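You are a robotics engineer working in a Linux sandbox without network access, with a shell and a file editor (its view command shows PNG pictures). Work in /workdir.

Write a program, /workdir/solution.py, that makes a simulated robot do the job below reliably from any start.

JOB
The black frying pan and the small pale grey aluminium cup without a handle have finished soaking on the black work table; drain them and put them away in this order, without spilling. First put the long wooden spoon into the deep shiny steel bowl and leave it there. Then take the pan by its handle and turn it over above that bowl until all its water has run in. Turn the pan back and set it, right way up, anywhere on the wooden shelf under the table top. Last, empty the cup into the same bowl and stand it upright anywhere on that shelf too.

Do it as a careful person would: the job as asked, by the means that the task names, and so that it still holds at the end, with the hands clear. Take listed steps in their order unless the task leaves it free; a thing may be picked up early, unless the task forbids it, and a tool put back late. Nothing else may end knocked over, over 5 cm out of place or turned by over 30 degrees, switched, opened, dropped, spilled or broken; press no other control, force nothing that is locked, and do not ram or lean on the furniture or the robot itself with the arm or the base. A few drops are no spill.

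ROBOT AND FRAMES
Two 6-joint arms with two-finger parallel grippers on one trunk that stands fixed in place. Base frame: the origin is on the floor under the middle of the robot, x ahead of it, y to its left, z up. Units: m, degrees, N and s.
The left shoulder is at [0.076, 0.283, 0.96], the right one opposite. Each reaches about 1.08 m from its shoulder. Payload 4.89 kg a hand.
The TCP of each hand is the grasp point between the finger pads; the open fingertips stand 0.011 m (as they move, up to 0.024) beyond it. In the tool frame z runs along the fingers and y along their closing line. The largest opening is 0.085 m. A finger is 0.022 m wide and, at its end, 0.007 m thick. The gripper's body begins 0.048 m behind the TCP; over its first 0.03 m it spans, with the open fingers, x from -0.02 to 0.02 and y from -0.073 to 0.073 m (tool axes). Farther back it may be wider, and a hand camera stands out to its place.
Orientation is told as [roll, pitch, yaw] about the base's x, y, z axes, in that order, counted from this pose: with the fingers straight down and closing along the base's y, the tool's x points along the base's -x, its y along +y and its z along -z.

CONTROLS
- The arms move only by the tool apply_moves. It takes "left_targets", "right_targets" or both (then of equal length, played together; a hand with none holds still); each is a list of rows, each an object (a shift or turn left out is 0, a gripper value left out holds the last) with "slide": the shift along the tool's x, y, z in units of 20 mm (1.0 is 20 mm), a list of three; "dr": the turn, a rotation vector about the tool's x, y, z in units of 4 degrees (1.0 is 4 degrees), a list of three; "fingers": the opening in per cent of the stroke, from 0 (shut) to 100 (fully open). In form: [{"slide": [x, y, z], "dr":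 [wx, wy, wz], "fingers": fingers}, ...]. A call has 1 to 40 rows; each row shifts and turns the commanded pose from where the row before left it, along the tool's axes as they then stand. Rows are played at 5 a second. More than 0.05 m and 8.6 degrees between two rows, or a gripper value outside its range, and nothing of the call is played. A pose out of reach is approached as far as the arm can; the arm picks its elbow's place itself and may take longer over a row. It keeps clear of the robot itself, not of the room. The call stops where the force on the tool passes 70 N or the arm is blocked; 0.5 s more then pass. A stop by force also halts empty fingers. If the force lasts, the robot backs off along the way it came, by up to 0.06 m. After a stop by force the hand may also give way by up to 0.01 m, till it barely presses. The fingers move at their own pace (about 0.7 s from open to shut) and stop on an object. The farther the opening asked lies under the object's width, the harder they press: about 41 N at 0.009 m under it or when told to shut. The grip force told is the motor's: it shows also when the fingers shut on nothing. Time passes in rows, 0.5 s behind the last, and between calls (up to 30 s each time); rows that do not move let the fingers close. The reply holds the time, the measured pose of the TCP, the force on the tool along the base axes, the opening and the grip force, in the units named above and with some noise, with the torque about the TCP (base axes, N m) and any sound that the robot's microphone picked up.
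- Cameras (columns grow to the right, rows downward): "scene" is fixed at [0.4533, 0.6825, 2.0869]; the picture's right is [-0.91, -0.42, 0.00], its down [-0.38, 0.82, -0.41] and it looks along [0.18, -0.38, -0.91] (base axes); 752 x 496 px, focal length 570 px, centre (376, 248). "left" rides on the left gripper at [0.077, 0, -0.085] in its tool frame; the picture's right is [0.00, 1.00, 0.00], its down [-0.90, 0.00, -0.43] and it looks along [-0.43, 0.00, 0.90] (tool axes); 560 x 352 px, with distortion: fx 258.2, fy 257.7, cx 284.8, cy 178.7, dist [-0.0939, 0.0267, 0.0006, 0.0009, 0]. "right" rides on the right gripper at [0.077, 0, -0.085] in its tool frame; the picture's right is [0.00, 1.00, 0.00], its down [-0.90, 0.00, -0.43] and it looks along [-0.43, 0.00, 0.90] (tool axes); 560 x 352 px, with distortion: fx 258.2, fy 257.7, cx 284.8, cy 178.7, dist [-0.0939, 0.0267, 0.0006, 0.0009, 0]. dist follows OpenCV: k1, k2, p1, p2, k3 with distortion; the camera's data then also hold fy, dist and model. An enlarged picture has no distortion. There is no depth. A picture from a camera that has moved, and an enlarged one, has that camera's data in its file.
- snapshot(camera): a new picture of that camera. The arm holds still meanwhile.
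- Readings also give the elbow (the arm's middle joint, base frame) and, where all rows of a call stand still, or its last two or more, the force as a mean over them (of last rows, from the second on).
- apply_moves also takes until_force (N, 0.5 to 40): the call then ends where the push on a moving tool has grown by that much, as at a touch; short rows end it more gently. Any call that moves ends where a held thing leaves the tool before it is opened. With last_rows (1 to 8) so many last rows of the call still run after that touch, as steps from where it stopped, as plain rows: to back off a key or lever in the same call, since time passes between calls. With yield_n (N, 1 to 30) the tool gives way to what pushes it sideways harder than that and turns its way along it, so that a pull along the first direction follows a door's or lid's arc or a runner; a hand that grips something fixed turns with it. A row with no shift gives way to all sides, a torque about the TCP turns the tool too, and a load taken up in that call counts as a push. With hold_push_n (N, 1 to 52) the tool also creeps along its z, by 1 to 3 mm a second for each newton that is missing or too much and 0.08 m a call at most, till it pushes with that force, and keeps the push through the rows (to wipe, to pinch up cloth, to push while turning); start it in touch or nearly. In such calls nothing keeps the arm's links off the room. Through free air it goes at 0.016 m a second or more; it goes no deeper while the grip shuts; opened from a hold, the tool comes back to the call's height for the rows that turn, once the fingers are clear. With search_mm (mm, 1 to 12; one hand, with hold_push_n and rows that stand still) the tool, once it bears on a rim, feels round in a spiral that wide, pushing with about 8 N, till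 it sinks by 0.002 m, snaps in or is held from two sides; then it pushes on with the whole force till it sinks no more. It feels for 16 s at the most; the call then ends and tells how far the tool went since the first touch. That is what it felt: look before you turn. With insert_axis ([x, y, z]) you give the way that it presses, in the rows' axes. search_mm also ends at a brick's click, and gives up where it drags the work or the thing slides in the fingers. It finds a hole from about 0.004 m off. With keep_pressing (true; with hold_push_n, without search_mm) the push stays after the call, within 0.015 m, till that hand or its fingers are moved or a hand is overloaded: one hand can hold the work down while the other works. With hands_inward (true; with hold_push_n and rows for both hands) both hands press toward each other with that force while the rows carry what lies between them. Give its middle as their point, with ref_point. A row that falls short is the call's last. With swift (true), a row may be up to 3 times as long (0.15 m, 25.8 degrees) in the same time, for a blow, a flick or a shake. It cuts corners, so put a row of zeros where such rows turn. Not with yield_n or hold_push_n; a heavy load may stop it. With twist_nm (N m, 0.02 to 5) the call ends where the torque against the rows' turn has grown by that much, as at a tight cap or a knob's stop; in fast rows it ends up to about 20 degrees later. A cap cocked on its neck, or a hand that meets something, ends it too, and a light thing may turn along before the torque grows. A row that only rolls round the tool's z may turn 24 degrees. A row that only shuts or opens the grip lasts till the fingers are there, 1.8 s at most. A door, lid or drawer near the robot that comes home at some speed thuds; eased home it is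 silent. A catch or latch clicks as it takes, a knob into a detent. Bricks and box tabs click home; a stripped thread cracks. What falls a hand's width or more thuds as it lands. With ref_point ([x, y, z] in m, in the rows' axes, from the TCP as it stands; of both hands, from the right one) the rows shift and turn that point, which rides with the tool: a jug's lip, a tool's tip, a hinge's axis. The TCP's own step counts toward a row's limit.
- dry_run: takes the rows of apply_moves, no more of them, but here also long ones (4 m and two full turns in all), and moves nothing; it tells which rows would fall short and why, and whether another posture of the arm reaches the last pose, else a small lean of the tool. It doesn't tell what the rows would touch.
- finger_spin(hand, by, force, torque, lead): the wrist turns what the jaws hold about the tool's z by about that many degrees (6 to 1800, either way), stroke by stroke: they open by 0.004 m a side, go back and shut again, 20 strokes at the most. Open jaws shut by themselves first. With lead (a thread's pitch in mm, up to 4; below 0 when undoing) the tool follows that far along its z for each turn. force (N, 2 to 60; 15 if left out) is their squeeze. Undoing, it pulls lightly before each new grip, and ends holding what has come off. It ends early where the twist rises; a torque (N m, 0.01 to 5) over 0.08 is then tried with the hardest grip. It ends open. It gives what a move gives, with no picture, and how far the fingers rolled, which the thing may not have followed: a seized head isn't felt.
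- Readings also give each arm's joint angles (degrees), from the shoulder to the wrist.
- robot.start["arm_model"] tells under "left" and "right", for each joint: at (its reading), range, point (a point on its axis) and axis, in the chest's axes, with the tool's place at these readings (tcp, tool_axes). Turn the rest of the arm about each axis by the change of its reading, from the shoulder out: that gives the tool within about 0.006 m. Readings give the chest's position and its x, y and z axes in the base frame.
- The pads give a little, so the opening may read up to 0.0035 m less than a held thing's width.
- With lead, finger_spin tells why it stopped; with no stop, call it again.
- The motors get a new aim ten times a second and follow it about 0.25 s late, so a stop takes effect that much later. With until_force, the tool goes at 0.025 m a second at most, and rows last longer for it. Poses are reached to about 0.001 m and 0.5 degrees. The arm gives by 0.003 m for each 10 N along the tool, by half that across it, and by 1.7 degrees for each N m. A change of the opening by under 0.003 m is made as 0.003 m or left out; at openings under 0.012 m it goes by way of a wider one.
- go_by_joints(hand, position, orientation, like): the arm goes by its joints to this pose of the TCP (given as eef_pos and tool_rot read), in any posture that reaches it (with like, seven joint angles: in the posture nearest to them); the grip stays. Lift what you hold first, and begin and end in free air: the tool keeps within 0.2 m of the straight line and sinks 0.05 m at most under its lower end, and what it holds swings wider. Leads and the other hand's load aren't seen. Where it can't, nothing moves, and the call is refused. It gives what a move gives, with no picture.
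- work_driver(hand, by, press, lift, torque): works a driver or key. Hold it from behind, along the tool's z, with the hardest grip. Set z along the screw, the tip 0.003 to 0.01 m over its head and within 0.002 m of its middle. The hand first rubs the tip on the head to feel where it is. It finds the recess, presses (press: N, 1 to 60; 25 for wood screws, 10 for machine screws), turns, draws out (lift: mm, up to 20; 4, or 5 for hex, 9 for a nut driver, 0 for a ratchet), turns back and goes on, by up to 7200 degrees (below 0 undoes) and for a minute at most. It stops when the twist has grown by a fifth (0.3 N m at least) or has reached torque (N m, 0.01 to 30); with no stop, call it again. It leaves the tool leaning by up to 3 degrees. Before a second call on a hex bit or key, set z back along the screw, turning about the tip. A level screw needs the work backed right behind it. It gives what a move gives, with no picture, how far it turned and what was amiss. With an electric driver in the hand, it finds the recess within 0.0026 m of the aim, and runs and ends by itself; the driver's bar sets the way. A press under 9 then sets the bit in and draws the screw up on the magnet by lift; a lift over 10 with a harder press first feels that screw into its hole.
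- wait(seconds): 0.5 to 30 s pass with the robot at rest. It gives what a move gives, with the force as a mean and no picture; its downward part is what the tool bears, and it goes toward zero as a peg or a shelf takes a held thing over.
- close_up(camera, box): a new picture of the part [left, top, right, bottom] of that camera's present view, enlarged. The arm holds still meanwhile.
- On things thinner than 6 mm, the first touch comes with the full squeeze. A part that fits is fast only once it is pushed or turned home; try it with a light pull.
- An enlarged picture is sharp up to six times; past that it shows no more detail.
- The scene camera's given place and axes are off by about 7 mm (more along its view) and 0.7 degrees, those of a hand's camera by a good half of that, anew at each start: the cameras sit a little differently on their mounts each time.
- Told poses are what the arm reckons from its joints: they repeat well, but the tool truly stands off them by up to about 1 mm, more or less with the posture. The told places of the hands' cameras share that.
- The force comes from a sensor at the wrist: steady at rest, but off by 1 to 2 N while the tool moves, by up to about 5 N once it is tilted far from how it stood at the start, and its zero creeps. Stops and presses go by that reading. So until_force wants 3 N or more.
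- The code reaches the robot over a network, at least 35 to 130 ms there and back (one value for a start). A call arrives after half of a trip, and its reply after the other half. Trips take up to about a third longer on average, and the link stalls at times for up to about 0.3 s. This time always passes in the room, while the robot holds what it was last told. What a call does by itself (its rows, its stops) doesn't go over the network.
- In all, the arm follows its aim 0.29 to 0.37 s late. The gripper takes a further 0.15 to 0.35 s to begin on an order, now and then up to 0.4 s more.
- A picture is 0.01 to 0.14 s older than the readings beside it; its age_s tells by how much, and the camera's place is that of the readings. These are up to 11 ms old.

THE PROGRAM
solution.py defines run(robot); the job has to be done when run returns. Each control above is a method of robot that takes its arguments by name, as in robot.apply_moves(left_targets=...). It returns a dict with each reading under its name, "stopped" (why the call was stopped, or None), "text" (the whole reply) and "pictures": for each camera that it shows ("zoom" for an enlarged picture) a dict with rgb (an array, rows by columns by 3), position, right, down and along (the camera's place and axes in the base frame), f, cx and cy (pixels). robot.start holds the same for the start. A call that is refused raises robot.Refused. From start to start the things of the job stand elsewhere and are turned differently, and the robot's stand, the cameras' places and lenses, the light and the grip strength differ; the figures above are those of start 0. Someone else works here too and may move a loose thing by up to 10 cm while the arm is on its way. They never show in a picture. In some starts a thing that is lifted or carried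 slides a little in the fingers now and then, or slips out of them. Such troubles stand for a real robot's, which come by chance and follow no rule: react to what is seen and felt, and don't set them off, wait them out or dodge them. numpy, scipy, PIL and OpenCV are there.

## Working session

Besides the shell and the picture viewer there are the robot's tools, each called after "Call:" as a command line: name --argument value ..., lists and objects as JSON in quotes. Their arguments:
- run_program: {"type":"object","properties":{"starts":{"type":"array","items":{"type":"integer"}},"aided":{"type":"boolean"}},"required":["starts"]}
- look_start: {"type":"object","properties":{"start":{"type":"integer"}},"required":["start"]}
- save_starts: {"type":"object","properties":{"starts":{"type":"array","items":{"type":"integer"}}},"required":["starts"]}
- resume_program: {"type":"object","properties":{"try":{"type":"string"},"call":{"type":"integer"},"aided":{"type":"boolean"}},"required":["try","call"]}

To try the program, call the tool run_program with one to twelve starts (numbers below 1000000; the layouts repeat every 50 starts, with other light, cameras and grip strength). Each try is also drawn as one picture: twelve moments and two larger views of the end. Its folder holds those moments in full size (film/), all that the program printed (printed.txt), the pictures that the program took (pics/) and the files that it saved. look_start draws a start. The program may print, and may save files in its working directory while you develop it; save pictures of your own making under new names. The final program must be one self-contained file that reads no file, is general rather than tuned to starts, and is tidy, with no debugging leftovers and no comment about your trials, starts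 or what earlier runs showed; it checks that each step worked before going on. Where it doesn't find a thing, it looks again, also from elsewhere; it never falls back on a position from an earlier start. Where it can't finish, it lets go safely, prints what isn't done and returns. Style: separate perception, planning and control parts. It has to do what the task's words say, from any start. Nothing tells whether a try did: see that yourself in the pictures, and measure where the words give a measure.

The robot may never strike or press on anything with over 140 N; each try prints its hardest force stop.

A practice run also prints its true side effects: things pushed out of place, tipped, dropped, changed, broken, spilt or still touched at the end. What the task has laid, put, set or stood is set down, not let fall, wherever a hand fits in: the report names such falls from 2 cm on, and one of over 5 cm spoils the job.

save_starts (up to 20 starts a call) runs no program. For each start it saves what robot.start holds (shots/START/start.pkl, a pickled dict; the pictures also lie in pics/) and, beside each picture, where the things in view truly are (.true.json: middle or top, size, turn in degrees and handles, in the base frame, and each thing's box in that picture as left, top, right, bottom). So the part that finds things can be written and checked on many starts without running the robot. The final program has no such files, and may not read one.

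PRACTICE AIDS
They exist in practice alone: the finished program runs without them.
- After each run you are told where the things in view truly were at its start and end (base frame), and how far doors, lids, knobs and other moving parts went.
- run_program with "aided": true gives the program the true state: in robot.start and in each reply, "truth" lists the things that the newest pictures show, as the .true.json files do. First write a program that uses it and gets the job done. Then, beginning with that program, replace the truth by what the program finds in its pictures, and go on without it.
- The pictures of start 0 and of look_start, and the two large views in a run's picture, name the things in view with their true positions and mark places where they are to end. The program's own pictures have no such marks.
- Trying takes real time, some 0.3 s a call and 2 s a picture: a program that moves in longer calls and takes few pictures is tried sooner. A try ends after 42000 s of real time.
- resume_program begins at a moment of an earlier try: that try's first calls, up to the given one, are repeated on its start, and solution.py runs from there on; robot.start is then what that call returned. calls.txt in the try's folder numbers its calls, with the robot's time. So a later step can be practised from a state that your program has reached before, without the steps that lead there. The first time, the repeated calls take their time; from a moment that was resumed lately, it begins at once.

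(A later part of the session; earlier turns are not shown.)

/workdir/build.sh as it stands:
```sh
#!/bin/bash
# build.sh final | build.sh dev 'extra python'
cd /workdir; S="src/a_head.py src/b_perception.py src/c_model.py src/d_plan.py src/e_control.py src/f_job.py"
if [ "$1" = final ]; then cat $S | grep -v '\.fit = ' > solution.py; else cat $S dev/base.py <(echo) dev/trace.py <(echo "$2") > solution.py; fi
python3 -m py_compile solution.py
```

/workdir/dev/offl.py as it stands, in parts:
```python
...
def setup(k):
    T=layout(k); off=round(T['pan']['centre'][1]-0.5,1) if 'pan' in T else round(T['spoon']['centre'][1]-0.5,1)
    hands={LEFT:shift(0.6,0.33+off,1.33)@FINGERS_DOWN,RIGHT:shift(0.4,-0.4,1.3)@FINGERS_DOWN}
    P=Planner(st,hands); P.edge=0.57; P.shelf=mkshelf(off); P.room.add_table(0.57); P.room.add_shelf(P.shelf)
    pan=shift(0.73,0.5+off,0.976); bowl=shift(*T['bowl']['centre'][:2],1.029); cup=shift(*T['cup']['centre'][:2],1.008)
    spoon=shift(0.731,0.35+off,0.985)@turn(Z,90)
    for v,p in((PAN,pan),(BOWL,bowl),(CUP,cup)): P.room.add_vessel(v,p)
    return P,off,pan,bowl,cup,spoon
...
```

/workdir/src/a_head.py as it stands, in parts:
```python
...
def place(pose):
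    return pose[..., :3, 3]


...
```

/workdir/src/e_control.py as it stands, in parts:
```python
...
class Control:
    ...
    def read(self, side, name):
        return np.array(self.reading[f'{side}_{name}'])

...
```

Call:
run_program --starts '[0,7,12]' --aided true

```text
start 0: the program ran to its end; ended at 150 s after 73 calls; force stops 0; side effects: frying pan is still touched; picture: runs/022_start0/film.png
truly, at the start (base frame, m): wooden spoon middle [0.731, 0.5, 0.984], turned -90.0 degrees; deep steel bowl middle [0.679, 0.142, 0.978], turned 111.0 degrees; frying pan middle [0.818, 0.5, 0.971], turned 0.0 degrees; aluminium cup middle [0.671, -0.114, 0.968], turned -49.0 degrees
truly, at the end (base frame, m): wooden spoon middle [0.729, 0.194, 1.035], turned -135.0 degrees; deep steel bowl middle [0.679, 0.141, 0.978], turned 112.0 degrees; frying pan middle [0.704, -0.07, 1.095], turned -111.0 degrees; aluminium cup middle [0.671, -0.114, 0.968], turned -49.0 degrees; side plate middle [0.92, -0.255, 0.937], turned -90.0 degrees; pomegranate half middle [0.95, -0.094, 0.947], turned -90.0 degrees; tea glass middle [0.88, 0.06, 0.969], turned -90.0 degrees; pomegranate plate middle [0.95, -0.06, 0.939], turned -90.0 degrees; pomegranate half middle [0.95, -0.026, 0.947], turned -90.0 degrees
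truly, parts that move: cherry stoner plunger slides from 0 (shut) to 22 (open) mm: -0 at the start, -0 to -0 on the way, -0 at the end; nutcracker lever turns from 0 (shut) to 80 (open) degrees: 0 at the start, 0 to 0 on the way, 0 at the end
[0.674 0.138 1.029] [-5, -4, 0] h0.0 p0.0 r0.0 cpu0.1
   t=40 #27 carry l F[0.5, 0.1, 0.2] o10.9 g41
  #29 apply t=42.5 real=7/2.7 | l F[0.6, 0.4, 1.2] T[-0.08, 0.07, 0.0] o10.9 stopped in row 9 (left hand): the force on the tool changed by as much as was asked; the commanded pose now lies on the row's line, as far along as the tool got
   t=42 #30 find_vessel bowl ['hand'] d0.62 fit0.33 [0.674 0.138 1.029] [-5, -4, 0] h0.0 p0.0 r0.0 cpu0.1
   t=47 #33 fit_spoon fit0.54 [2, -1, 15] h0.6 p-2.0 r0.0 cpu0.1
   t=47 #33 put_spoon_into_bowl done
   t=50 #35 find_vessel pan ['hand'] d0.36 fit0.43 [0.73  0.5   0.976] [0, 0, 0] h-0.0 p0.0 r0.0 cpu0.1
   t=50 #36 find_vessel bowl ['hand'] d0.62 fit0.40 [0.674 0.138 1.029] [-5, -3, 0] h0.0 p0.0 r0.0 cpu0.1
   t=62 #39 find_vessel pan ['hand'] d0.33 fit0.35 [0.729 0.498 0.976] [-1, -2, 0] h0.3 p0.0 r0.0 cpu0.1
   t=70 #42 take l F[-0.1, 0.1, 1.6] o24.1 g41 | in hand [[1, 0, 0], [1, -1, 0]] tilt0 foot0.928
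   t=89 #45 carry l F[-0.6, 1.4, 1.3] o24.1 g42 | in hand [[2, -3, 1], [2, 3, 2]] tilt0 foot0.928
   t=97 #50 find_vessel pan ['hand'] d0.38 fit0.43 [0.657 0.462 0.976] [0, 0, 0] h0.1 p0.0 r0.0 cpu0.1
   t=97 #51 find_vessel bowl ['hand'] d0.62 fit0.40 [0.674 0.138 1.029] [-5, -3, 0] h0.0 p0.0 r0.0 cpu0.1
   t=97 #51 turn_pan done
   t=114 #56 find_vessel pan ['scene'] d1.15 fit0.45 [0.66  0.462 0.976] [3, 0, 0] h-0.6 p0.0 r0.0 cpu0.1
   t=123 #60 take r F[-1.1, -0.3, 2.7] o30.8 g40 | l F[-0.4, -3.0, -0.4] o19.6 g41 | in hand [[0, 1, 0], [0, 1, 0]] tilt0 foot0.928
   t=127 #62 carry r F[-1.1, -0.1, 9.9] o30.5 g41 | l F[-0.5, -2.0, -18.8] o19.6 g41 | in hand [[0, 1, -3], [-1, 1, 3]] tilt0 foot0.952
   t=130 #64 carry r F[-0.5, 1.4, 8.4] o30.5 g41 | l F[-1.7, -3.7, -18.1] o19.6 g41 | in hand [[0, 0, 0], [0, 1, 1]] tilt1 foot0.96
   t=130 #65 lift_pan done
   t=130 #66 find_vessel bowl ['scene'] d1.20 fit0.45 [0.678 0.144 1.029] [-1, 3, 0] h0.0 p0.0 r0.0 cpu0.1
   t=130 #66 pan_pour 46 248 280 120
   t=145 #68 carry r F[-2.8, 2.0, 5.1] o30.5 g41 | l F[0.0, -2.6, -13.5] o19.9 g41 | in hand [[-1, 2, -3], [-1, 0, 3]] tilt3 foot1.172
   t=145 #70 find_vessel bowl ['scene'] d1.20 fit0.48 [0.678 0.143 1.029] [-1, 2, 0] h0.0 p0.0 r0.0 cpu0.1
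   t=150 #71 carry r F[-2.4, 2.2, 6.4] o30.5 g40 | l F[0.4, -3.5, -14.1] o19.9 g41 | in hand [[0, 0, -5], [-1, 1, 5]] tilt4 foot1.034
   t=150 #73 find_vessel bowl ['scene'] d1.20 fit0.34 [0.678 0.143 1.029] [-1, 2, 0] h0.0 p0.0 r0.0 cpu0.1
STOP at pour 73 real 444
ENDED
real 444 sim 150

start 7: the program ran to its end; ended at 141 s after 73 calls; force stops 0; side effects: frying pan is still touched; picture: runs/022_start7/film.png
truly, at the start (base frame, m): wooden spoon middle [0.731, 0.5, 0.984], turned -90.0 degrees; deep steel bowl middle [0.724, 0.194, 0.978], turned -105.0 degrees; frying pan middle [0.818, 0.5, 0.971], turned 0.0 degrees; aluminium cup middle [0.639, -0.057, 0.968], turned 31.0 degrees
truly, at the end (base frame, m): wooden spoon middle [0.774, 0.247, 1.035], turned -136.0 degrees; deep steel bowl middle [0.724, 0.193, 0.978], turned -105.0 degrees; frying pan middle [0.743, -0.02, 1.101], turned -111.0 degrees; aluminium cup middle [0.639, -0.057, 0.968], turned 31.0 degrees; tea glass middle [0.88, 0.06, 0.969], turned -90.0 degrees; pomegranate half middle [0.95, -0.094, 0.947], turned -90.0 degrees; pomegranate half middle [0.95, -0.026, 0.947], turned -90.0 degrees; pomegranate plate middle [0.95, -0.06, 0.939], turned -90.0 degrees; side plate middle [0.92, -0.255, 0.937], turned -90.0 degrees
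truly, parts that move: cherry stoner plunger slides from 0 (shut) to 22 (open) mm: -0 at the start, -0 to -0 on the way, -0 at the end; press lever turns from 0 (shut) to 62 (open) degrees: 0 at the start, 0 to 0 on the way, 0 at the end; nutcracker lever turns from 0 (shut) to 80 (open) degrees: 0 at the start, 0 to 0 on the way, 0 at the end
2 1.029] [-3, -2, 0] h0.0 p0.0 r0.0 cpu0.1
   t=37 #27 carry l F[0.2, -1.0, -0.8] o11.2 g33
  #29 apply t=39.6 real=7/2.6 | l F[-0.4, 0.4, -0.8] T[-0.06, -0.08, -0.05] o10.9 stopped in row 9 (left hand): the force on the tool changed by as much as was asked; the commanded pose now lies on the row's line, as far along as the tool got
   t=40 #30 find_vessel bowl ['hand'] d0.61 fit0.38 [0.722 0.193 1.029] [-2, -1, 0] h0.0 p0.0 r0.0 cpu0.1
   t=44 #33 fit_spoon fit0.48 [9, 7, -1] h0.4 p-10.4 r-0.0 cpu0.1
   t=44 #33 put_spoon_into_bowl done
   t=47 #35 find_vessel pan ['hand'] d0.35 fit0.44 [0.73  0.502 0.976] [0, 2, 0] h-0.2 p0.0 r0.0 cpu0.1
   t=47 #36 find_vessel bowl ['hand'] d0.61 fit0.42 [0.721 0.192 1.029] [-3, -1, 0] h0.0 p0.0 r0.0 cpu0.1
   t=58 #39 find_vessel pan ['hand'] d0.32 fit0.32 [0.731 0.5   0.976] [1, 0, 0] h0.2 p0.0 r0.0 cpu0.1
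   t=66 #42 take l F[0.6, -0.5, -0.1] o24.0 g33 | in hand [[-1, -1, 0], [-1, 0, 0]] tilt0 foot0.928
   t=84 #45 carry l F[-1.0, 1.0, -0.1] o24.0 g32 | in hand [[0, -1, 0], [1, 4, 0]] tilt0 foot0.928
   t=92 #50 find_vessel pan ['hand'] d0.37 fit0.40 [0.659 0.511 0.976] [2, -1, 0] h-0.7 p0.0 r0.0 cpu0.1
   t=92 #51 find_vessel bowl ['hand'] d0.61 fit0.41 [0.721 0.192 1.029] [-3, -1, 0] h0.0 p0.0 r0.0 cpu0.1
   t=92 #51 turn_pan done
   t=107 #56 find_vessel pan ['scene'] d1.15 fit0.41 [0.658 0.513 0.976] [1, 1, 0] h-0.5 p0.0 r0.0 cpu0.1
   t=115 #60 take r F[0.0, 0.3, 1.1] o30.8 g33 | l F[-2.0, -0.3, 2.0] o19.6 g33 | in hand [[1, -1, 0], [1, -1, 0]] tilt0 foot0.928
   t=120 #62 carry r F[-0.2, 3.8, 8.9] o30.4 g33 | l F[-1.4, -2.6, -18.7] o19.6 g33 | in hand [[1, -2, -3], [1, -1, 3]] tilt0 foot0.952
   t=122 #64 carry r F[0.8, 3.8, 8.8] o30.4 g32 | l F[-3.5, -3.4, -18.1] o19.6 g33 | in hand [[0, -2, 1], [2, -1, 1]] tilt0 foot0.963
   t=122 #65 lift_pan done
   t=122 #66 find_vessel bowl ['scene'] d1.09 fit0.48 [0.72  0.194 1.029] [-4, 1, 0] h0.0 p0.0 r0.0 cpu0.1
   t=122 #66 pan_pour 46 248 290 120
   t=136 #68 carry r F[-2.5, 0.9, 9.7] o30.4 g33 | l F[1.0, 1.0, -19.8] o19.6 g33 | in hand [[0, -3, 5], [0, 0, 1]] tilt2 foot1.184
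   t=136 #70 find_vessel bowl ['scene'] d1.09 fit0.35 [0.72  0.194 1.029] [-4, 1, 0] h0.0 p0.0 r0.0 cpu0.1
   t=141 #71 carry r F[-2.3, -1.3, 10.8] o30.4 g33 | l F[0.1, 0.8, -19.5] o19.6 g33 | in hand [[2, -4, 1], [2, -1, 1]] tilt1 foot1.056
   t=141 #73 find_vessel bowl ['scene'] d1.09 fit0.24 [0.721 0.194 1.029] [-3, 1, 0] h0.0 p0.0 r0.0 cpu0.1
STOP at pour 73 real 419
ENDED
real 419 sim 141

start 12: the program ran to its end; ended at 144 s after 72 calls; force stops 0; side effects: frying pan is still touched; picture: runs/022_start12/film.png
truly, at the start (base frame, m): wooden spoon middle [0.731, 0.5, 0.984], turned -90.0 degrees; deep steel bowl middle [0.749, 0.22, 0.978], turned -166.0 degrees; frying pan middle [0.818, 0.5, 0.971], turned 0.0 degrees; aluminium cup middle [0.749, -0.188, 0.968], turned 61.0 degrees
truly, at the end (base frame, m): wooden spoon middle [0.786, 0.285, 1.031], turned -120.0 degrees; deep steel bowl middle [0.749, 0.22, 0.978], turned -165.0 degrees; frying pan middle [0.79, 0.017, 1.1], turned -111.0 degrees; aluminium cup middle [0.749, -0.188, 0.968], turned 61.0 degrees; tea glass middle [0.88, 0.06, 0.969], turned -90.0 degrees; pomegranate half middle [0.95, -0.094, 0.947], turned -90.0 degrees; pomegranate half middle [0.95, -0.026, 0.947], turned -90.0 degrees; pomegranate plate middle [0.95, -0.06, 0.939], turned -90.0 degrees; side plate middle [0.92, -0.255, 0.937], turned -90.0 degrees; pomegranate middle [1.161, -0.031, 0.972], turned 162.0 degrees; pomegranate middle [1.159, -0.132, 0.973], turned 65.0 degrees
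truly, parts that move: cherry stoner plunger slides from 0 (shut) to 22 (open) mm: -0 at the start, -0 to -0 on the way, -0 at the end; press lever turns from 0 (shut) to 62 (open) degrees: 0 at the start, 0 to 0 on the way, 0 at the end
0.35 [0.746 0.215 1.029] [-3, -5, 0] h0.0 p0.0 r0.0 cpu0.1
   t=40 #27 carry l F[-0.4, 0.1, -0.2] o11.2 g41
  #29 apply t=42.4 real=8/2.8 | l F[0.0, 0.0, 1.2] T[-0.08, 0.06, 0.03] o11.2 stopped in row 9 (left hand): the force on the tool changed by as much as was asked; the commanded pose now lies on the row's line, as far along as the tool got
   t=42 #30 find_vessel bowl ['hand'] d0.62 fit0.29 [0.747 0.214 1.029] [-2, -6, 0] h0.0 p0.0 r0.0 cpu0.1
   t=47 #33 fit_spoon fit0.48 [6, 2, 8] h1.7 p-2.5 r0.0 cpu0.1
   t=47 #33 put_spoon_into_bowl done
   t=50 #35 find_vessel pan ['hand'] d0.36 fit0.43 [0.729 0.497 0.976] [-1, -3, 0] h0.9 p0.0 r0.0 cpu0.1
   t=50 #36 find_vessel bowl ['hand'] d0.62 fit0.35 [0.747 0.215 1.029] [-2, -5, 0] h0.0 p0.0 r0.0 cpu0.1
   t=59 #38 find_vessel pan ['hand'] d0.33 fit0.35 [0.728 0.498 0.976] [-2, -2, 0] h0.7 p0.0 r0.0 cpu0.1
   t=67 #41 take l F[0.5, -0.2, 1.4] o24.0 g41 | in hand [[2, 1, 0], [2, -1, 0]] tilt0 foot0.928
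   t=85 #44 carry l F[-1.5, 1.2, 0.4] o24.3 g41 | in hand [[1, -5, 1], [1, 0, 1]] tilt0 foot0.928
   t=92 #49 find_vessel pan ['hand'] d0.37 fit0.41 [0.66  0.542 0.976] [2, 0, 0] h0.2 p0.0 r0.0 cpu0.1
   t=92 #50 find_vessel bowl ['hand'] d0.62 fit0.39 [0.747 0.215 1.029] [-2, -5, 0] h0.0 p0.0 r0.0 cpu0.1
   t=92 #50 turn_pan done
   t=107 #55 find_vessel pan ['scene'] d1.22 fit0.41 [0.657 0.542 0.976] [-1, 1, 0] h0.8 p0.0 r0.0 cpu0.1
   t=117 #59 take r F[2.3, 0.0, 3.5] o30.7 g41 | l F[0.1, 1.1, -1.5] o19.5 g41 | in hand [[2, -1, 0], [2, 0, 1]] tilt0 foot0.928
   t=121 #61 carry r F[3.0, 1.1, 10.1] o30.7 g41 | l F[-0.6, -1.5, -18.2] o19.5 g41 | in hand [[2, 0, -2], [0, -1, 4]] tilt1 foot0.952
   t=124 #63 carry r F[3.4, 2.8, 8.2] o30.7 g40 | l F[-1.6, -3.0, -18.6] o19.5 g41 | in hand [[1, -2, 0], [1, -1, 1]] tilt0 foot0.96
   t=124 #64 lift_pan done
   t=124 #65 find_vessel bowl ['scene'] d1.15 fit0.48 [0.751 0.223 1.029] [2, 3, 0] h0.0 p0.0 r0.0 cpu0.1
   t=124 #65 pan_pour 53 248 300 132
   t=139 #67 carry r F[5.4, 5.7, 9.0] o30.7 g40 | l F[-3.1, -6.5, -17.9] o19.5 g41 | in hand [[2, 1, 0], [2, 0, -1]] tilt1 foot1.184
   t=139 #69 find_vessel bowl ['scene'] d1.15 fit0.40 [0.751 0.223 1.029] [2, 3, 0] h0.0 p0.0 r0.0 cpu0.1
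   t=143 #70 carry r F[3.3, 4.6, 11.0] o30.7 g40 | l F[-2.0, -5.6, -18.3] o19.5 g41 | in hand [[1, -2, 0], [1, -1, 1]] tilt1 foot1.052
   t=143 #72 find_vessel bowl ['scene'] d1.15 fit0.27 [0.752 0.224 1.029] [3, 4, 0] h0.0 p0.0 r0.0 cpu0.1
STOP at pour 72 real 421
ENDED
real 421 sim 143
```

```bash
cd /workdir; cat > /tmp/lay.py <<'E'
import sys; sys.argv=['x','v']
exec(open('/workdir/dev/offl.py').read())
for k in range(40):
    P,off,pan,bowl,cup,spoon=setup(k); print(k,off,place(bowl)[:2]-[0,off],place(cup)[:2]-[0,off],end=' | ' if k%3!=2 else '\n')
E
python3 /tmp/lay.py; ./build.sh dev ""
```

```text
0 0.0 [0.679 0.142] [ 0.671 -0.114] | 1 0.0 [0.708 0.163] [ 0.748 -0.147] | 2 0.0 [0.788 0.199] [ 0.727 -0.016]
3 0.0 [0.717 0.196] [ 0.657 -0.13 ] | 4 0.0 [0.819 0.223] [ 0.677 -0.109] | 5 0.1 [0.718 0.118] [ 0.615 -0.056]
6 0.0 [0.674 0.212] [ 0.637 -0.035] | 7 0.0 [0.724 0.194] [ 0.639 -0.057] | 8 0.0 [0.644 0.202] [ 0.68  -0.151]
9 0.0 [0.685 0.232] [ 0.759 -0.012] | 10 0.0 [0.723 0.116] [ 0.685 -0.183] | 11 0.0 [0.665 0.19 ] [ 0.727 -0.062]
12 0.0 [0.749 0.22 ] [ 0.749 -0.188] | 13 0.0 [0.749 0.221] [0.761 0.004] | 14 0.0 [0.677 0.19 ] [ 0.649 -0.028]
15 0.0 [0.684 0.196] [ 0.634 -0.183] | 16 0.0 [0.805 0.246] [0.671 0.026] | 17 0.0 [0.722 0.181] [ 0.739 -0.163]
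18 0.0 [0.681 0.165] [ 0.71  -0.132] | 19 0.0 [0.709 0.23 ] [0.64  0.055] | 20 0.0 [0.712 0.115] [ 0.725 -0.119]
21 0.0 [0.672 0.233] [ 0.629 -0.188] | 22 0.0 [0.708 0.21 ] [ 0.637 -0.063] | 23 0.0 [0.664 0.209] [ 0.734 -0.171]
24 0.0 [0.689 0.201] [ 0.751 -0.034] | 25 0.0 [0.647 0.222] [ 0.609 -0.139] | 26 0.0 [0.718 0.216] [0.684 0.064]
27 0.0 [0.727 0.243] [ 0.754 -0.02 ] | 28 0.0 [0.76  0.224] [ 0.738 -0.162] | 29 0.0 [0.656 0.235] [0.742 0.073]
30 0.0 [0.719 0.218] [ 0.63  -0.137] | 31 0.0 [0.681 0.131] [ 0.73  -0.105] | 32 0.2 [0.79  0.226] [ 0.666 -0.018]
33 0.1 [0.77 0.2 ] [0.624 0.227] | 34 0.0 [0.788 0.23 ] [ 0.733 -0.125] | 35 0.0 [0.676 0.153] [ 0.77 -0.01]
36 0.0 [0.643 0.215] [0.809 0.157] | 37 0.0 [0.808 0.212] [0.632 0.033] | 38 0.0 [0.708 0.215] [ 0.645 -0.067]
39 0.0 [0.812 0.208] [ 0.687 -0.19 ] | 
```

Call:
run_program --starts '[0,5,26,32,33]' --aided true

```text
start 0: the program ran to its end; ended at 290 s after 131 calls; force stops 0; side effects: none; picture: runs/023_start0/film.png
truly, at the start (base frame, m): wooden spoon middle [0.731, 0.5, 0.984], turned -90.0 degrees; deep steel bowl middle [0.679, 0.142, 0.978], turned 111.0 degrees; frying pan middle [0.818, 0.5, 0.971], turned 0.0 degrees; aluminium cup middle [0.671, -0.114, 0.968], turned -49.0 degrees
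truly, at the end (base frame, m): wooden spoon middle [0.729, 0.194, 1.035], turned -136.0 degrees; deep steel bowl middle [0.679, 0.142, 0.978], turned 111.0 degrees; frying pan middle [0.758, 0.244, 0.468], turned -140.0 degrees; work table shelf top [1.0, 0.59, 0.425], turned -90.0 degrees; aluminium cup middle [0.774, 0.505, 0.465], turned -39.0 degrees; walnut middle [0.904, 0.786, 0.445], turned 97.0 degrees; walnut middle [0.945, 0.777, 0.445], turned 147.0 degrees; walnut middle [0.93, 0.804, 0.445], turned 177.0 degrees; walnut middle [0.976, 0.782, 0.445], turned 81.0 degrees; walnut middle [0.999, 0.763, 0.445], turned 63.0 degrees; walnut middle [0.967, 0.809, 0.459], turned 164.0 degrees; red basket middle [0.97, 0.83, 0.46], turned -90.0 degrees; walnut middle [1.013, 0.805, 0.445], turned 45.0 degrees; walnut middle [1.034, 0.785, 0.445], turned -135.0 degrees
truly, parts that move: cherry stoner plunger slides from 0 (shut) to 22 (open) mm: -0 at the start, -0 to -0 on the way, -0 at the end; nutcracker lever turns from 0 (shut) to 80 (open) degrees: 0 at the start, 0 to 0 on the way, 0 at the end
l
   t=214 #95 find_vessel bowl ['hand'] d0.62 fit0.34 [0.674 0.138 1.029] [-5, -4, 0] h0.0 p0.0 r0.0 cpu0.1
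   t=214 #96 find_vessel cup ['scene'] d1.35 fit0.49 [ 0.668 -0.112  1.008] [-3, 2, 0] h0.0 p0.0 r0.0 cpu0.1
   t=223 #98 find_vessel cup ['hand'] d0.22 fit0.54 [ 0.672 -0.115  1.008] [1, -1, 0] h0.0 p0.0 r0.0 cpu0.1
   t=226 #100 find_vessel cup ['hand'] d0.14 fit0.44 [ 0.674 -0.115  1.008] [3, -1, 0] h0.0 p0.0 r0.0 cpu0.1
   t=233 #102 take l F[-1.7, -1.5, 0.4] o73.6 g41 | in hand [[-3, 0, 0]] tilt0 foot0.928
   t=236 #104 carry l F[-1.0, -1.6, -2.1] o73.6 g40 | in hand [[-3, 1, 0]] tilt0 foot0.958
   t=236 #106 grip_now 0.46 [ 0. -4.  0.] cpu0.1
   t=236 #106 cup_pour -90 -15.0 -15.0 125
  #107 apply t=243.2 real=119/7.7 | l F[-1.2, -1.3, -1.0] T[0.15, -0.04, 0.13] o73.6 
   t=243 #107 carry l F[-1.2, -1.3, -1.0] o73.6 g41 | in hand [[0, 1, -3]] tilt0 foot1.046
   t=243 #109 find_vessel bowl ['hand'] d0.62 fit0.17 NONE  cpu0.1
   t=243 #110 find_vessel bowl ['scene'] d1.20 fit0.27 [0.678 0.144 1.029] [-1, 2, 0] h0.0 p0.0 r0.0 cpu0.2
   t=243 #111 grip_now 0.41 [-2. -0.  0.] cpu0.1
   t=246 #112 carry l F[-0.8, -1.4, -1.7] o73.6 g40 | in hand [[1, 1, -1]] tilt0 foot1.048
  #114 apply t=254.5 real=192/8.9 | l F[-1.0, -2.3, -0.3] T[0.14, 0.03, 0.26] o73.6 
  #117 apply t=266.4 real=117/6.0 | l F[-1.5, -1.6, -0.7] T[0.17, -0.09, 0.19] o72.5 
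   t=266 #117 carry l F[-1.5, -1.6, -0.7] o72.5 g35 | in hand [[2, 0, 2]] tilt1 foot1.05
   t=266 #118 pour l F[-1.5, -1.6, -0.7] o72.5 g35 | in hand [[2, 0, 2]] tilt1 foot1.05
   t=280 #121 carry l F[-0.8, -1.5, -0.8] o67.5 g40 | in hand [[4, -2, 3]] tilt3 foot0.465
   t=280 #123 grip_now 0.27 [4. 8. 1.] cpu0.1
   t=281 #124 carry l F[-0.7, -1.8, -1.7] o67.5 g41 | in hand [[-5, -2, 3]] tilt3 foot0.465
   t=283 #126 carry l F[-0.7, -1.3, -1.1] o67.5 g40 | in hand [[-5, -2, 2]] tilt3 foot0.444
  #128 apply t=285.6 real=46/2.4 | l F[-0.8, -1.0, 0.3] T[0.1, -0.17, 0.1] o67.5 stopped in row 8 (left hand): the force on the tool changed by as much as was asked; the commanded pose now lies on the row's line, as far along as the tool got
  #130 apply t=290.2 real=60/3.0 | l F[-1.2, -1.8, -0.1] T[0.17, -0.13, 0.21] o85.1 
   t=290 #130 set_down done
   t=290 #130 drain_and_shelve_cup done
   t=290 #131 find_vessel cup ['hand'] d0.18 fit0.40 [0.778 0.502 0.505] [4, -3, 0] h0.0 p0.0 r0.0 cpu0.1
   t=290 #131 check_cup done
Done: the spoon is in the bowl, and the pan and the cup stand drained on the shelf.
real 2976 sim 290

start 5: the program ran to its end; ended at 280 s after 131 calls; force stops 0; side effects: none; picture: runs/023_start5/film.png
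truly, at the start (base frame, m): wooden spoon middle [0.731, 0.6, 0.984], turned -90.0 degrees; deep steel bowl middle [0.718, 0.218, 0.978], turned 104.0 degrees; frying pan middle [0.818, 0.6, 0.971], turned 0.0 degrees; aluminium cup middle [0.615, 0.044, 0.968], turned -175.0 degrees
truly, at the end (base frame, m): wooden spoon middle [0.769, 0.267, 1.034], turned -134.0 degrees; deep steel bowl middle [0.717, 0.217, 0.978], turned 104.0 degrees; frying pan middle [0.766, 0.33, 0.468], turned -143.0 degrees; work table shelf top [1.0, 0.69, 0.425], turned -90.0 degrees; aluminium cup middle [0.783, 0.573, 0.465], turned -177.0 degrees; walnut middle [0.905, 0.886, 0.445], turned 97.0 degrees; walnut middle [0.945, 0.877, 0.445], turned 147.0 degrees; walnut middle [0.908, 0.929, 0.445], turned 172.0 degrees; walnut middle [0.976, 0.882, 0.445], turned 81.0 degrees; walnut middle [0.999, 0.863, 0.445], turned 63.0 degrees; walnut middle [0.905, 0.967, 0.445], turned -91.0 degrees; red basket middle [0.97, 0.93, 0.46], turned -90.0 degrees; walnut middle [1.013, 0.905, 0.445], turned 45.0 degrees; walnut middle [1.034, 0.885, 0.445], turned -135.0 degrees
truly, parts that move: cherry stoner plunger slides from 0 (shut) to 22 (open) mm: -0 at the start, -0 to -0 on the way, -0 at the end; press lever turns from 0 (shut) to 62 (open) degrees: 0 at the start, 0 to 0 on the way, 0 at the end; nutcracker lever turns from 0 (shut) to 80 (open) degrees: 0 at the start, 0 to 0 on the way, 0 at the end
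.215 1.029] [1, -2, 0] h0.0 p0.0 r0.0 cpu0.1
   t=209 #96 find_vessel cup ['scene'] d1.36 fit0.50 [0.617 0.04  1.008] [2, -4, 0] h0.0 p0.0 r0.0 cpu0.1
   t=216 #98 find_vessel cup ['hand'] d0.22 fit0.53 [0.618 0.044 1.008] [3, 0, 0] h0.0 p0.0 r0.0 cpu0.1
   t=219 #100 find_vessel cup ['hand'] d0.14 fit0.45 [0.62  0.043 1.008] [5, -1, 0] h0.0 p0.0 r0.0 cpu0.1
  #101 apply t=223.5 real=72/4.1 | l F[2.4, -1.2, -0.7] T[0.04, 0.01, 0.08] o85.3 
   t=226 #102 take l F[2.7, -1.1, -0.5] o71.3 g20 | in hand [[-5, 1, 0]] tilt0 foot0.928
   t=228 #104 carry l F[2.7, -1.0, -1.8] o71.3 g20 | in hand [[-5, 1, 1]] tilt0 foot0.958
   t=228 #106 grip_now 0.46 [ 0. -5.  1.] cpu0.1
   t=228 #106 cup_pour -90 -15.0 -15.0 125
  #107 apply t=235.1 real=124/6.9 | l F[2.7, -1.1, -1.1] T[0.09, 0.17, 0.0] o71.3 
   t=235 #107 carry l F[2.7, -1.1, -1.1] o71.3 g20 | in hand [[-1, 1, -2]] tilt1 foot1.046
   t=235 #109 find_vessel bowl ['hand'] d0.61 fit0.18 NONE  cpu0.1
   t=235 #110 find_vessel bowl ['scene'] d1.29 fit0.32 [0.717 0.216 1.029] [0, -1, 0] h0.0 p0.0 r0.0 cpu0.2
   t=235 #111 grip_now 0.51 [-1. -1.  0.] cpu0.1
   t=237 #112 carry l F[3.0, -1.3, -1.6] o71.3 g19 | in hand [[0, 0, -1]] tilt1 foot1.047
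  #114 apply t=245.9 real=202/8.9 | l F[3.3, -1.6, -0.2] T[0.16, 0.07, -0.11] o71.3 
   t=258 #117 carry l F[2.5, -1.6, -1.0] o71.3 g19 | in hand [[0, 0, -1]] tilt1 foot1.047
   t=258 #118 pour l F[2.5, -1.6, -1.0] o71.3 g19 | in hand [[0, 0, -1]] tilt1 foot1.047
   t=270 #121 carry l F[2.7, -1.0, -1.1] o71.3 g19 | in hand [[1, -4, -3]] tilt1 foot0.461
   t=270 #123 grip_now 0.21 [-0. -1. -2.] cpu0.1
   t=272 #124 carry l F[2.7, -1.4, -1.2] o71.3 g19 | in hand [[1, -4, -3]] tilt1 foot0.461
  #126 apply t=273.4 real=42/1.8 | l F[2.9, -1.3, 0.2] T[0.15, 0.26, 0.04] o71.3 
   t=273 #126 carry l F[2.9, -1.3, 0.2] o71.3 g19 | in hand [[1, -4, -4]] tilt1 foot0.44
  #128 apply t=275.4 real=45/2.0 | l F[3.7, -0.9, -0.4] T[0.13, 0.21, -0.06] o70.7 stopped in row 7 (left hand): the force on the tool changed by as much as was asked; the commanded pose now lies on the row's line, as far along as the tool got
  #130 apply t=279.8 real=69/3.0 | l F[3.4, -1.7, 0.5] T[0.15, 0.22, 0.04] o84.9 
   t=280 #130 set_down done
   t=280 #130 drain_and_shelve_cup done
   t=280 #131 find_vessel cup ['hand'] d0.18 fit0.44 [0.788 0.571 0.505] [5, -2, 0] h0.0 p0.0 r0.0 cpu0.1
   t=280 #131 check_cup done
Done: the spoon is in the bowl, and the pan and the cup stand drained on the shelf.
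real 3122 sim 280

start 26: the program ran to its end; ended at 202 s after 97 calls; force stops 0; side effects: none; picture: runs/023_start26/film.png
truly, at the start (base frame, m): wooden spoon middle [0.731, 0.5, 0.984], turned -90.0 degrees; deep steel bowl middle [0.718, 0.216, 0.978], turned 177.0 degrees; frying pan middle [0.818, 0.5, 0.971], turned 0.0 degrees; aluminium cup middle [0.684, 0.064, 0.968], turned 102.0 degrees
truly, at the end (base frame, m): wooden spoon middle [0.773, 0.265, 1.031], turned -139.0 degrees; deep steel bowl middle [0.718, 0.216, 0.978], turned 176.0 degrees; frying pan middle [0.771, 0.227, 0.468], turned -149.0 degrees; work table shelf top [1.0, 0.59, 0.425], turned -90.0 degrees; aluminium cup middle [0.684, 0.064, 0.968], turned 102.0 degrees; tea glass middle [0.88, 0.06, 0.969], turned -90.0 degrees
truly, parts that move: cherry stoner plunger slides from 0 (shut) to 22 (open) mm: -0 at the start, -0 to -0 on the way, -0 at the end; press lever turns from 0 (shut) to 62 (open) degrees: 0 at the start, 0 to 0 on the way, 0 at the end; nutcracker lever turns from 0 (shut) to 80 (open) degrees: 0 at the start, 0 to 0 on the way, 0 at the end
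e'] d1.65 fit0.44 [0.717 0.216 1.029] [-1, 0, 0] h0.0 p0.0 r0.0 cpu0.1
   t=121 #66 pan_pour 46 248 290 120
   t=135 #68 carry r F[-2.1, -0.9, 10.9] o30.8 g35 | l F[3.1, -1.7, -18.1] o19.6 g35 | in hand [[2, -1, 2], [3, -1, 1]] tilt1 foot1.185
   t=135 #70 find_vessel bowl ['scene'] d1.65 fit0.36 [0.718 0.218 1.029] [0, 2, 0] h0.0 p0.0 r0.0 cpu0.1
   t=140 #71 carry r F[-2.2, -2.7, 12.1] o30.4 g35 | l F[3.2, -0.6, -18.8] o19.6 g35 | in hand [[3, -3, -1], [2, -1, 2]] tilt2 foot1.05
   t=140 #73 find_vessel bowl ['scene'] d1.65 fit0.23 NONE  cpu0.1
  #74 apply t=148.8 real=138/8.9 | l F[2.7, -5.4, -16.1] T[-0.23, 0.24, 0.15] o19.6 
  #78 apply t=167.5 real=91/6.0 | l F[2.0, -2.1, -18.0] T[-0.18, 0.23, 0.11] o19.6 
   t=168 #78 carry r F[-0.9, -1.0, 12.0] o30.4 g35 | l F[2.0, -2.1, -18.0] o19.6 g35 | in hand [[2, -6, -1], [2, -1, 2]] tilt1 foot1.05
   t=168 #79 pour r F[-0.9, -1.0, 12.0] o30.4 g35 | l F[2.0, -2.1, -18.0] o19.6 g35 | in hand [[2, -6, -1], [2, -1, 2]] tilt1 foot1.05
   t=170 #81 carry r F[-1.2, -1.7, 10.7] o30.4 g35 | l F[1.3, -1.3, -18.5] o19.6 g35 | in hand [[2, -4, -1], [2, -1, 1]] tilt1 foot1.089
  #83 apply t=177.6 real=119/8.1 | l F[2.2, -2.2, -15.2] T[-0.32, 0.09, 0.18] o19.6 
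   t=183 #84 carry r F[-5.2, -4.7, 11.6] o30.8 g35 | l F[4.7, 2.4, -18.1] o19.6 g36 | in hand [[2, -3, -2], [2, -1, 1]] tilt1 foot0.456
   t=185 #86 carry r F[-5.2, -3.9, 10.7] o30.8 g35 | l F[5.2, 2.2, -16.3] o19.6 g34 | in hand [[2, -3, -3], [2, -1, 1]] tilt2 foot0.434
  #88 apply t=186.8 real=28/2.1 | l F[3.2, 0.0, -8.8] T[-0.07, 0.45, -0.19] o19.6 stopped in row 8 (left hand): the force on the tool changed by as much as was asked; the commanded pose now lies on the row's line, as far along as the tool got
  #89 apply t=188.1 real=18/1.3 | l F[3.3, 1.6, -10.2] T[-0.2, 0.35, -0.17] o19.6 stopped in row 2 (right hand): the force on the tool changed by as much as was asked; the commanded pose now lies on the row's line, as far along as the tool got
   t=192 #91 set_down done
  #92 apply t=196.4 real=68/4.0 | l F[1.1, -0.4, 0.7] T[0.04, 0.09, -0.15] o45.5 
   t=196 #93 find_vessel pan ['hand'] d0.54 fit0.34 [0.847 0.274 0.473] [1, 2, 0] h-0.0 p0.0 r0.0 cpu0.1
   t=196 #93 check_pan done
Trouble: the right arm fell short of its goal
Trouble: the right arm fell short of its goal
Trouble: the right arm fell short of its goal
Trouble: the right arm fell short of its goal
Not done: empty the cup and stand it on the shelf; see the cup stand on the shelf
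real 1412 sim 202

start 32: the program ran to its end; ended at 50 s after 42 calls; force stops 0; side effects: none; picture: runs/023_start32/film.png
truly, at the start (base frame, m): wooden spoon middle [0.731, 0.7, 0.984], turned -90.0 degrees; deep steel bowl middle [0.79, 0.426, 0.978], turned 76.0 degrees; frying pan middle [0.818, 0.7, 0.971], turned 0.0 degrees; work table shelf top [1.0, 0.79, 0.425], turned -90.0 degrees; aluminium cup middle [0.666, 0.182, 0.968], turned 175.0 degrees
truly, at the end (base frame, m): wooden spoon middle [0.788, 0.497, 1.034], turned -91.0 degrees; deep steel bowl middle [0.79, 0.425, 0.978], turned 77.0 degrees; frying pan middle [0.818, 0.7, 0.971], turned 0.0 degrees; work table shelf top [1.0, 0.79, 0.425], turned -90.0 degrees; aluminium cup middle [0.666, 0.182, 0.968], turned 175.0 degrees; sour cherry middle [0.894, 0.778, 0.942], turned -90.0 degrees; cherry stoner plunger middle [1.03, 0.78, 1.071], slid to -0.0 (shut 0.0, open 0.022); sour cherry middle [0.917, 0.778, 0.942], turned -90.0 degrees; sour cherry middle [0.894, 0.801, 0.942], turned -90.0 degrees; saucer middle [0.905, 0.79, 0.937], turned -90.0 degrees; sour cherry middle [0.917, 0.801, 0.942], turned -90.0 degrees; cherry stoner middle [1.05, 0.78, 0.991], turned -90.0 degrees; tea glass middle [0.88, 0.26, 0.969], turned -90.0 degrees
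truly, parts that move: cherry stoner plunger slides from 0 (shut) to 22 (open) mm: -0 at the start, -0 to -0 on the way, -0 at the end; press lever turns from 0 (shut) to 62 (open) degrees: 0 at the start, 0 to 0 on the way, 0 at the end

   t=13 #9 find_shelf 0.716 0.316 1.281 [[[0.84, 0.81], [2.0, 1.27]]] cpu0.0
   t=13 #10 find_vessel bowl ['scene'] d1.31 fit0.34 [0.775 0.448 1.029] [-15, 22, 0] h0.0 p0.0 r0.0 cpu0.1
   t=13 #11 find_vessel bowl ['hand'] d0.62 fit0.42 [0.795 0.426 1.029] [5, 0, 0] h0.0 p0.0 r0.0 cpu0.1
   t=13 #11 survey_shelf done
   t=17 #13 fit_spoon fit0.03 NONE cpu0.1
   t=17 #13 fit_spoon fit0.67 [3, -1, 0] h0.8 p-0.0 r0.0 cpu0.6
   t=17 #13 pan_pour 60 248 280 105
   t=20 #15 fit_spoon fit0.59 [3, 2, 2] h1.0 p0.6 r0.0 cpu0.0
   t=23 #17 fit_spoon fit0.50 [3, 4, 2] h1.0 p0.6 r0.0 cpu0.0
   t=28 #19 take l F[-0.6, -0.2, -0.9] o10.8 g40
   t=31 #21 carry l F[-1.2, -0.6, -2.1] o10.8 g40
   t=35 #25 grip_now 0.24 [-4. -4. -9.] cpu0.1
   t=35 #26 find_vessel bowl ['hand'] d0.62 fit0.39 [0.794 0.426 1.029] [4, 0, 0] h0.0 p0.0 r0.0 cpu0.1
   t=38 #27 carry l F[0.7, 0.0, 1.1] o10.8 g40
  #29 apply t=40.6 real=7/2.4 | l F[0.7, -0.1, 0.9] T[-0.04, 0.05, 0.08] o10.8 stopped in row 9 (left hand): the force on the tool changed by as much as was asked; the commanded pose now lies on the row's line, as far along as the tool got
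   t=41 #30 find_vessel bowl ['hand'] d0.62 fit0.39 [0.794 0.426 1.029] [4, 0, 0] h0.0 p0.0 r0.0 cpu0.1
   t=45 #33 fit_spoon fit0.52 [0, -2, 7] h-0.1 p4.9 r-0.0 cpu0.1
   t=45 #33 put_spoon_into_bowl done
   t=48 #35 find_vessel pan ['hand'] d0.35 fit0.43 [0.73  0.702 0.976] [0, 2, 0] h-0.2 p0.0 r0.0 cpu0.1
   t=48 #36 find_vessel bowl ['hand'] d0.62 fit0.41 [0.794 0.425 1.029] [4, 0, 0] h0.0 p0.0 r0.0 cpu0.1
Trouble: there is no room to turn the pan
   t=48 #37 find_vessel pan ['hand'] d0.35 fit0.43 [0.73  0.702 0.976] [0, 2, 0] h-0.2 p0.0 r0.0 cpu0.1
   t=48 #38 find_vessel bowl ['hand'] d0.62 fit0.42 [0.794 0.425 1.029] [4, 0, 0] h0.0 p0.0 r0.0 cpu0.1
Trouble: there is no room to turn the pan
   t=48 #39 find_vessel pan ['hand'] d0.35 fit0.43 [0.73  0.702 0.976] [0, 2, 0] h-0.2 p0.0 r0.0 cpu0.1
   t=48 #40 find_vessel bowl ['hand'] d0.62 fit0.42 [0.794 0.424 1.029] [4, -1, 0] h0.0 p0.0 r0.0 cpu0.1
Trouble: there is no room to turn the pan
   t=48 #41 find_vessel pan ['hand'] d0.35 fit0.43 [0.73  0.702 0.976] [0, 2, 0] h-0.2 p0.0 r0.0 cpu0.1
   t=48 #42 find_vessel bowl ['hand'] d0.62 fit0.42 [0.794 0.424 1.029] [4, -1, 0] h0.0 p0.0 r0.0 cpu0.1
Trouble: there is no room to turn the pan
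Not done: drain the pan and set it on the shelf; see the pan stand on the shelf; empty the cup and stand it on the shelf; see the cup stand on the shelf
real 137 sim 48

start 33: the program ran to its end; ended at 274 s after 128 calls; force stops 0; side effects: none; picture: runs/023_start33/film.png
truly, at the start (base frame, m): wooden spoon middle [0.731, 0.6, 0.984], turned -90.0 degrees; deep steel bowl middle [0.77, 0.3, 0.978], turned -90.0 degrees; frying pan middle [0.818, 0.6, 0.971], turned 0.0 degrees; aluminium cup middle [0.624, 0.327, 0.968], turned 99.0 degrees
truly, at the end (base frame, m): wooden spoon middle [0.821, 0.353, 1.032], turned -135.0 degrees; deep steel bowl middle [0.769, 0.3, 0.978], turned -90.0 degrees; frying pan middle [0.769, 0.339, 0.468], turned -148.0 degrees; work table shelf top [1.0, 0.69, 0.425], turned -90.0 degrees; aluminium cup middle [0.781, 0.58, 0.465], turned 73.0 degrees; red basket middle [0.97, 0.93, 0.46], turned -90.0 degrees
truly, parts that move: cherry stoner plunger slides from 0 (shut) to 22 (open) mm: -0 at the start, -0 to -0 on the way, -0 at the end; press lever turns from 0 (shut) to 62 (open) degrees: 0 at the start, 0 to 0 on the way, 0 at the end; nutcracker lever turns from 0 (shut) to 80 (open) degrees: 0 at the start, 0 to 0 on the way, 0 at the end
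vessel pan ['hand'] d0.54 fit0.34 [0.846 0.389 0.473] [3, 3, 0] h0.1 p0.0 r0.0 cpu0.1
   t=197 #92 check_pan done
   t=204 #94 find_vessel bowl ['hand'] d0.62 fit0.28 [0.767 0.296 1.029] [-2, -4, 0] h0.0 p0.0 r0.0 cpu0.1
   t=204 #95 find_vessel cup ['scene'] d1.08 fit0.52 [0.625 0.33  1.008] [1, 3, 0] h0.0 p0.0 r0.0 cpu0.1
   t=212 #97 find_vessel cup ['hand'] d0.22 fit0.54 [0.625 0.327 1.008] [1, 0, 0] h0.0 p0.0 r0.0 cpu0.1
   t=215 #99 find_vessel cup ['hand'] d0.14 fit0.46 [0.628 0.326 1.008] [4, -1, 0] h0.0 p0.0 r0.0 cpu0.1
  #100 apply t=218.9 real=71/4.1 | l F[0.8, -0.5, 1.5] T[0.1, 0.23, 0.1] o85.0 
   t=221 #101 take l F[0.9, -1.1, 4.5] o73.3 g35 | in hand [[-4, 0, 0]] tilt0 foot0.928
   t=224 #103 carry l F[2.3, -1.4, -1.1] o73.3 g35 | in hand [[-3, -1, 0]] tilt0 foot0.957
   t=224 #105 grip_now 0.37 [-2.  1.  3.] cpu0.1
   t=224 #105 cup_pour 90 0.0 0.0 125
  #106 apply t=230.1 real=120/6.6 | l F[0.6, -2.3, 0.1] T[0.18, 0.23, 0.35] o73.3 
   t=230 #106 carry l F[0.6, -2.3, 0.1] o73.3 g34 | in hand [[-4, 0, 2]] tilt4 foot1.048
   t=230 #108 find_vessel bowl ['hand'] d0.62 fit0.26 [0.766 0.297 1.029] [-3, -3, 0] h0.0 p0.0 r0.0 cpu0.1
   t=230 #109 grip_now 0.39 [ 1. -3. -2.] cpu0.1
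   t=232 #110 carry l F[0.8, -1.5, 0.3] o73.3 g35 | in hand [[-2, -1, 1]] tilt2 foot1.048
  #112 apply t=241.3 real=199/8.8 | l F[0.9, -0.9, 0.7] T[0.05, 0.21, 0.17] o73.3 
   t=253 #115 carry l F[2.1, -0.3, 0.6] o73.3 g34 | in hand [[-1, 0, 0]] tilt2 foot1.047
   t=253 #116 pour l F[2.1, -0.3, 0.6] o73.3 g34 | in hand [[-1, 0, 0]] tilt2 foot1.047
   t=264 #118 carry l F[2.3, -1.4, 0.0] o71.8 g29 | in hand [[1, 0, 3]] tilt2 foot0.465
   t=264 #120 grip_now 0.33 [2. 2. 0.] cpu0.1
   t=265 #121 carry l F[2.3, -2.0, -0.6] o71.8 g30 | in hand [[-2, 1, 1]] tilt3 foot0.464
   t=267 #123 carry l F[3.0, -1.4, 0.8] o71.8 g29 | in hand [[-2, 1, 1]] tilt3 foot0.443
  #125 apply t=269.3 real=49/2.1 | l F[2.4, -1.4, 1.1] T[0.19, 0.26, 0.03] o71.8 stopped in row 8 (left hand): the force on the tool changed by as much as was asked; the commanded pose now lies on the row's line, as far along as the tool got
  #127 apply t=273.6 real=69/3.0 | l F[3.1, -1.7, 0.6] T[0.2, 0.24, 0.0] o85.0 
   t=274 #127 set_down done
   t=274 #127 drain_and_shelve_cup done
   t=274 #128 find_vessel cup ['hand'] d0.18 fit0.42 [0.783 0.579 0.505] [2, -1, 0] h0.0 p0.0 r0.0 cpu0.1
   t=274 #128 check_cup done
Done: the spoon is in the bowl, and the pan and the cup stand drained on the shelf.
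real 3087 sim 274
```

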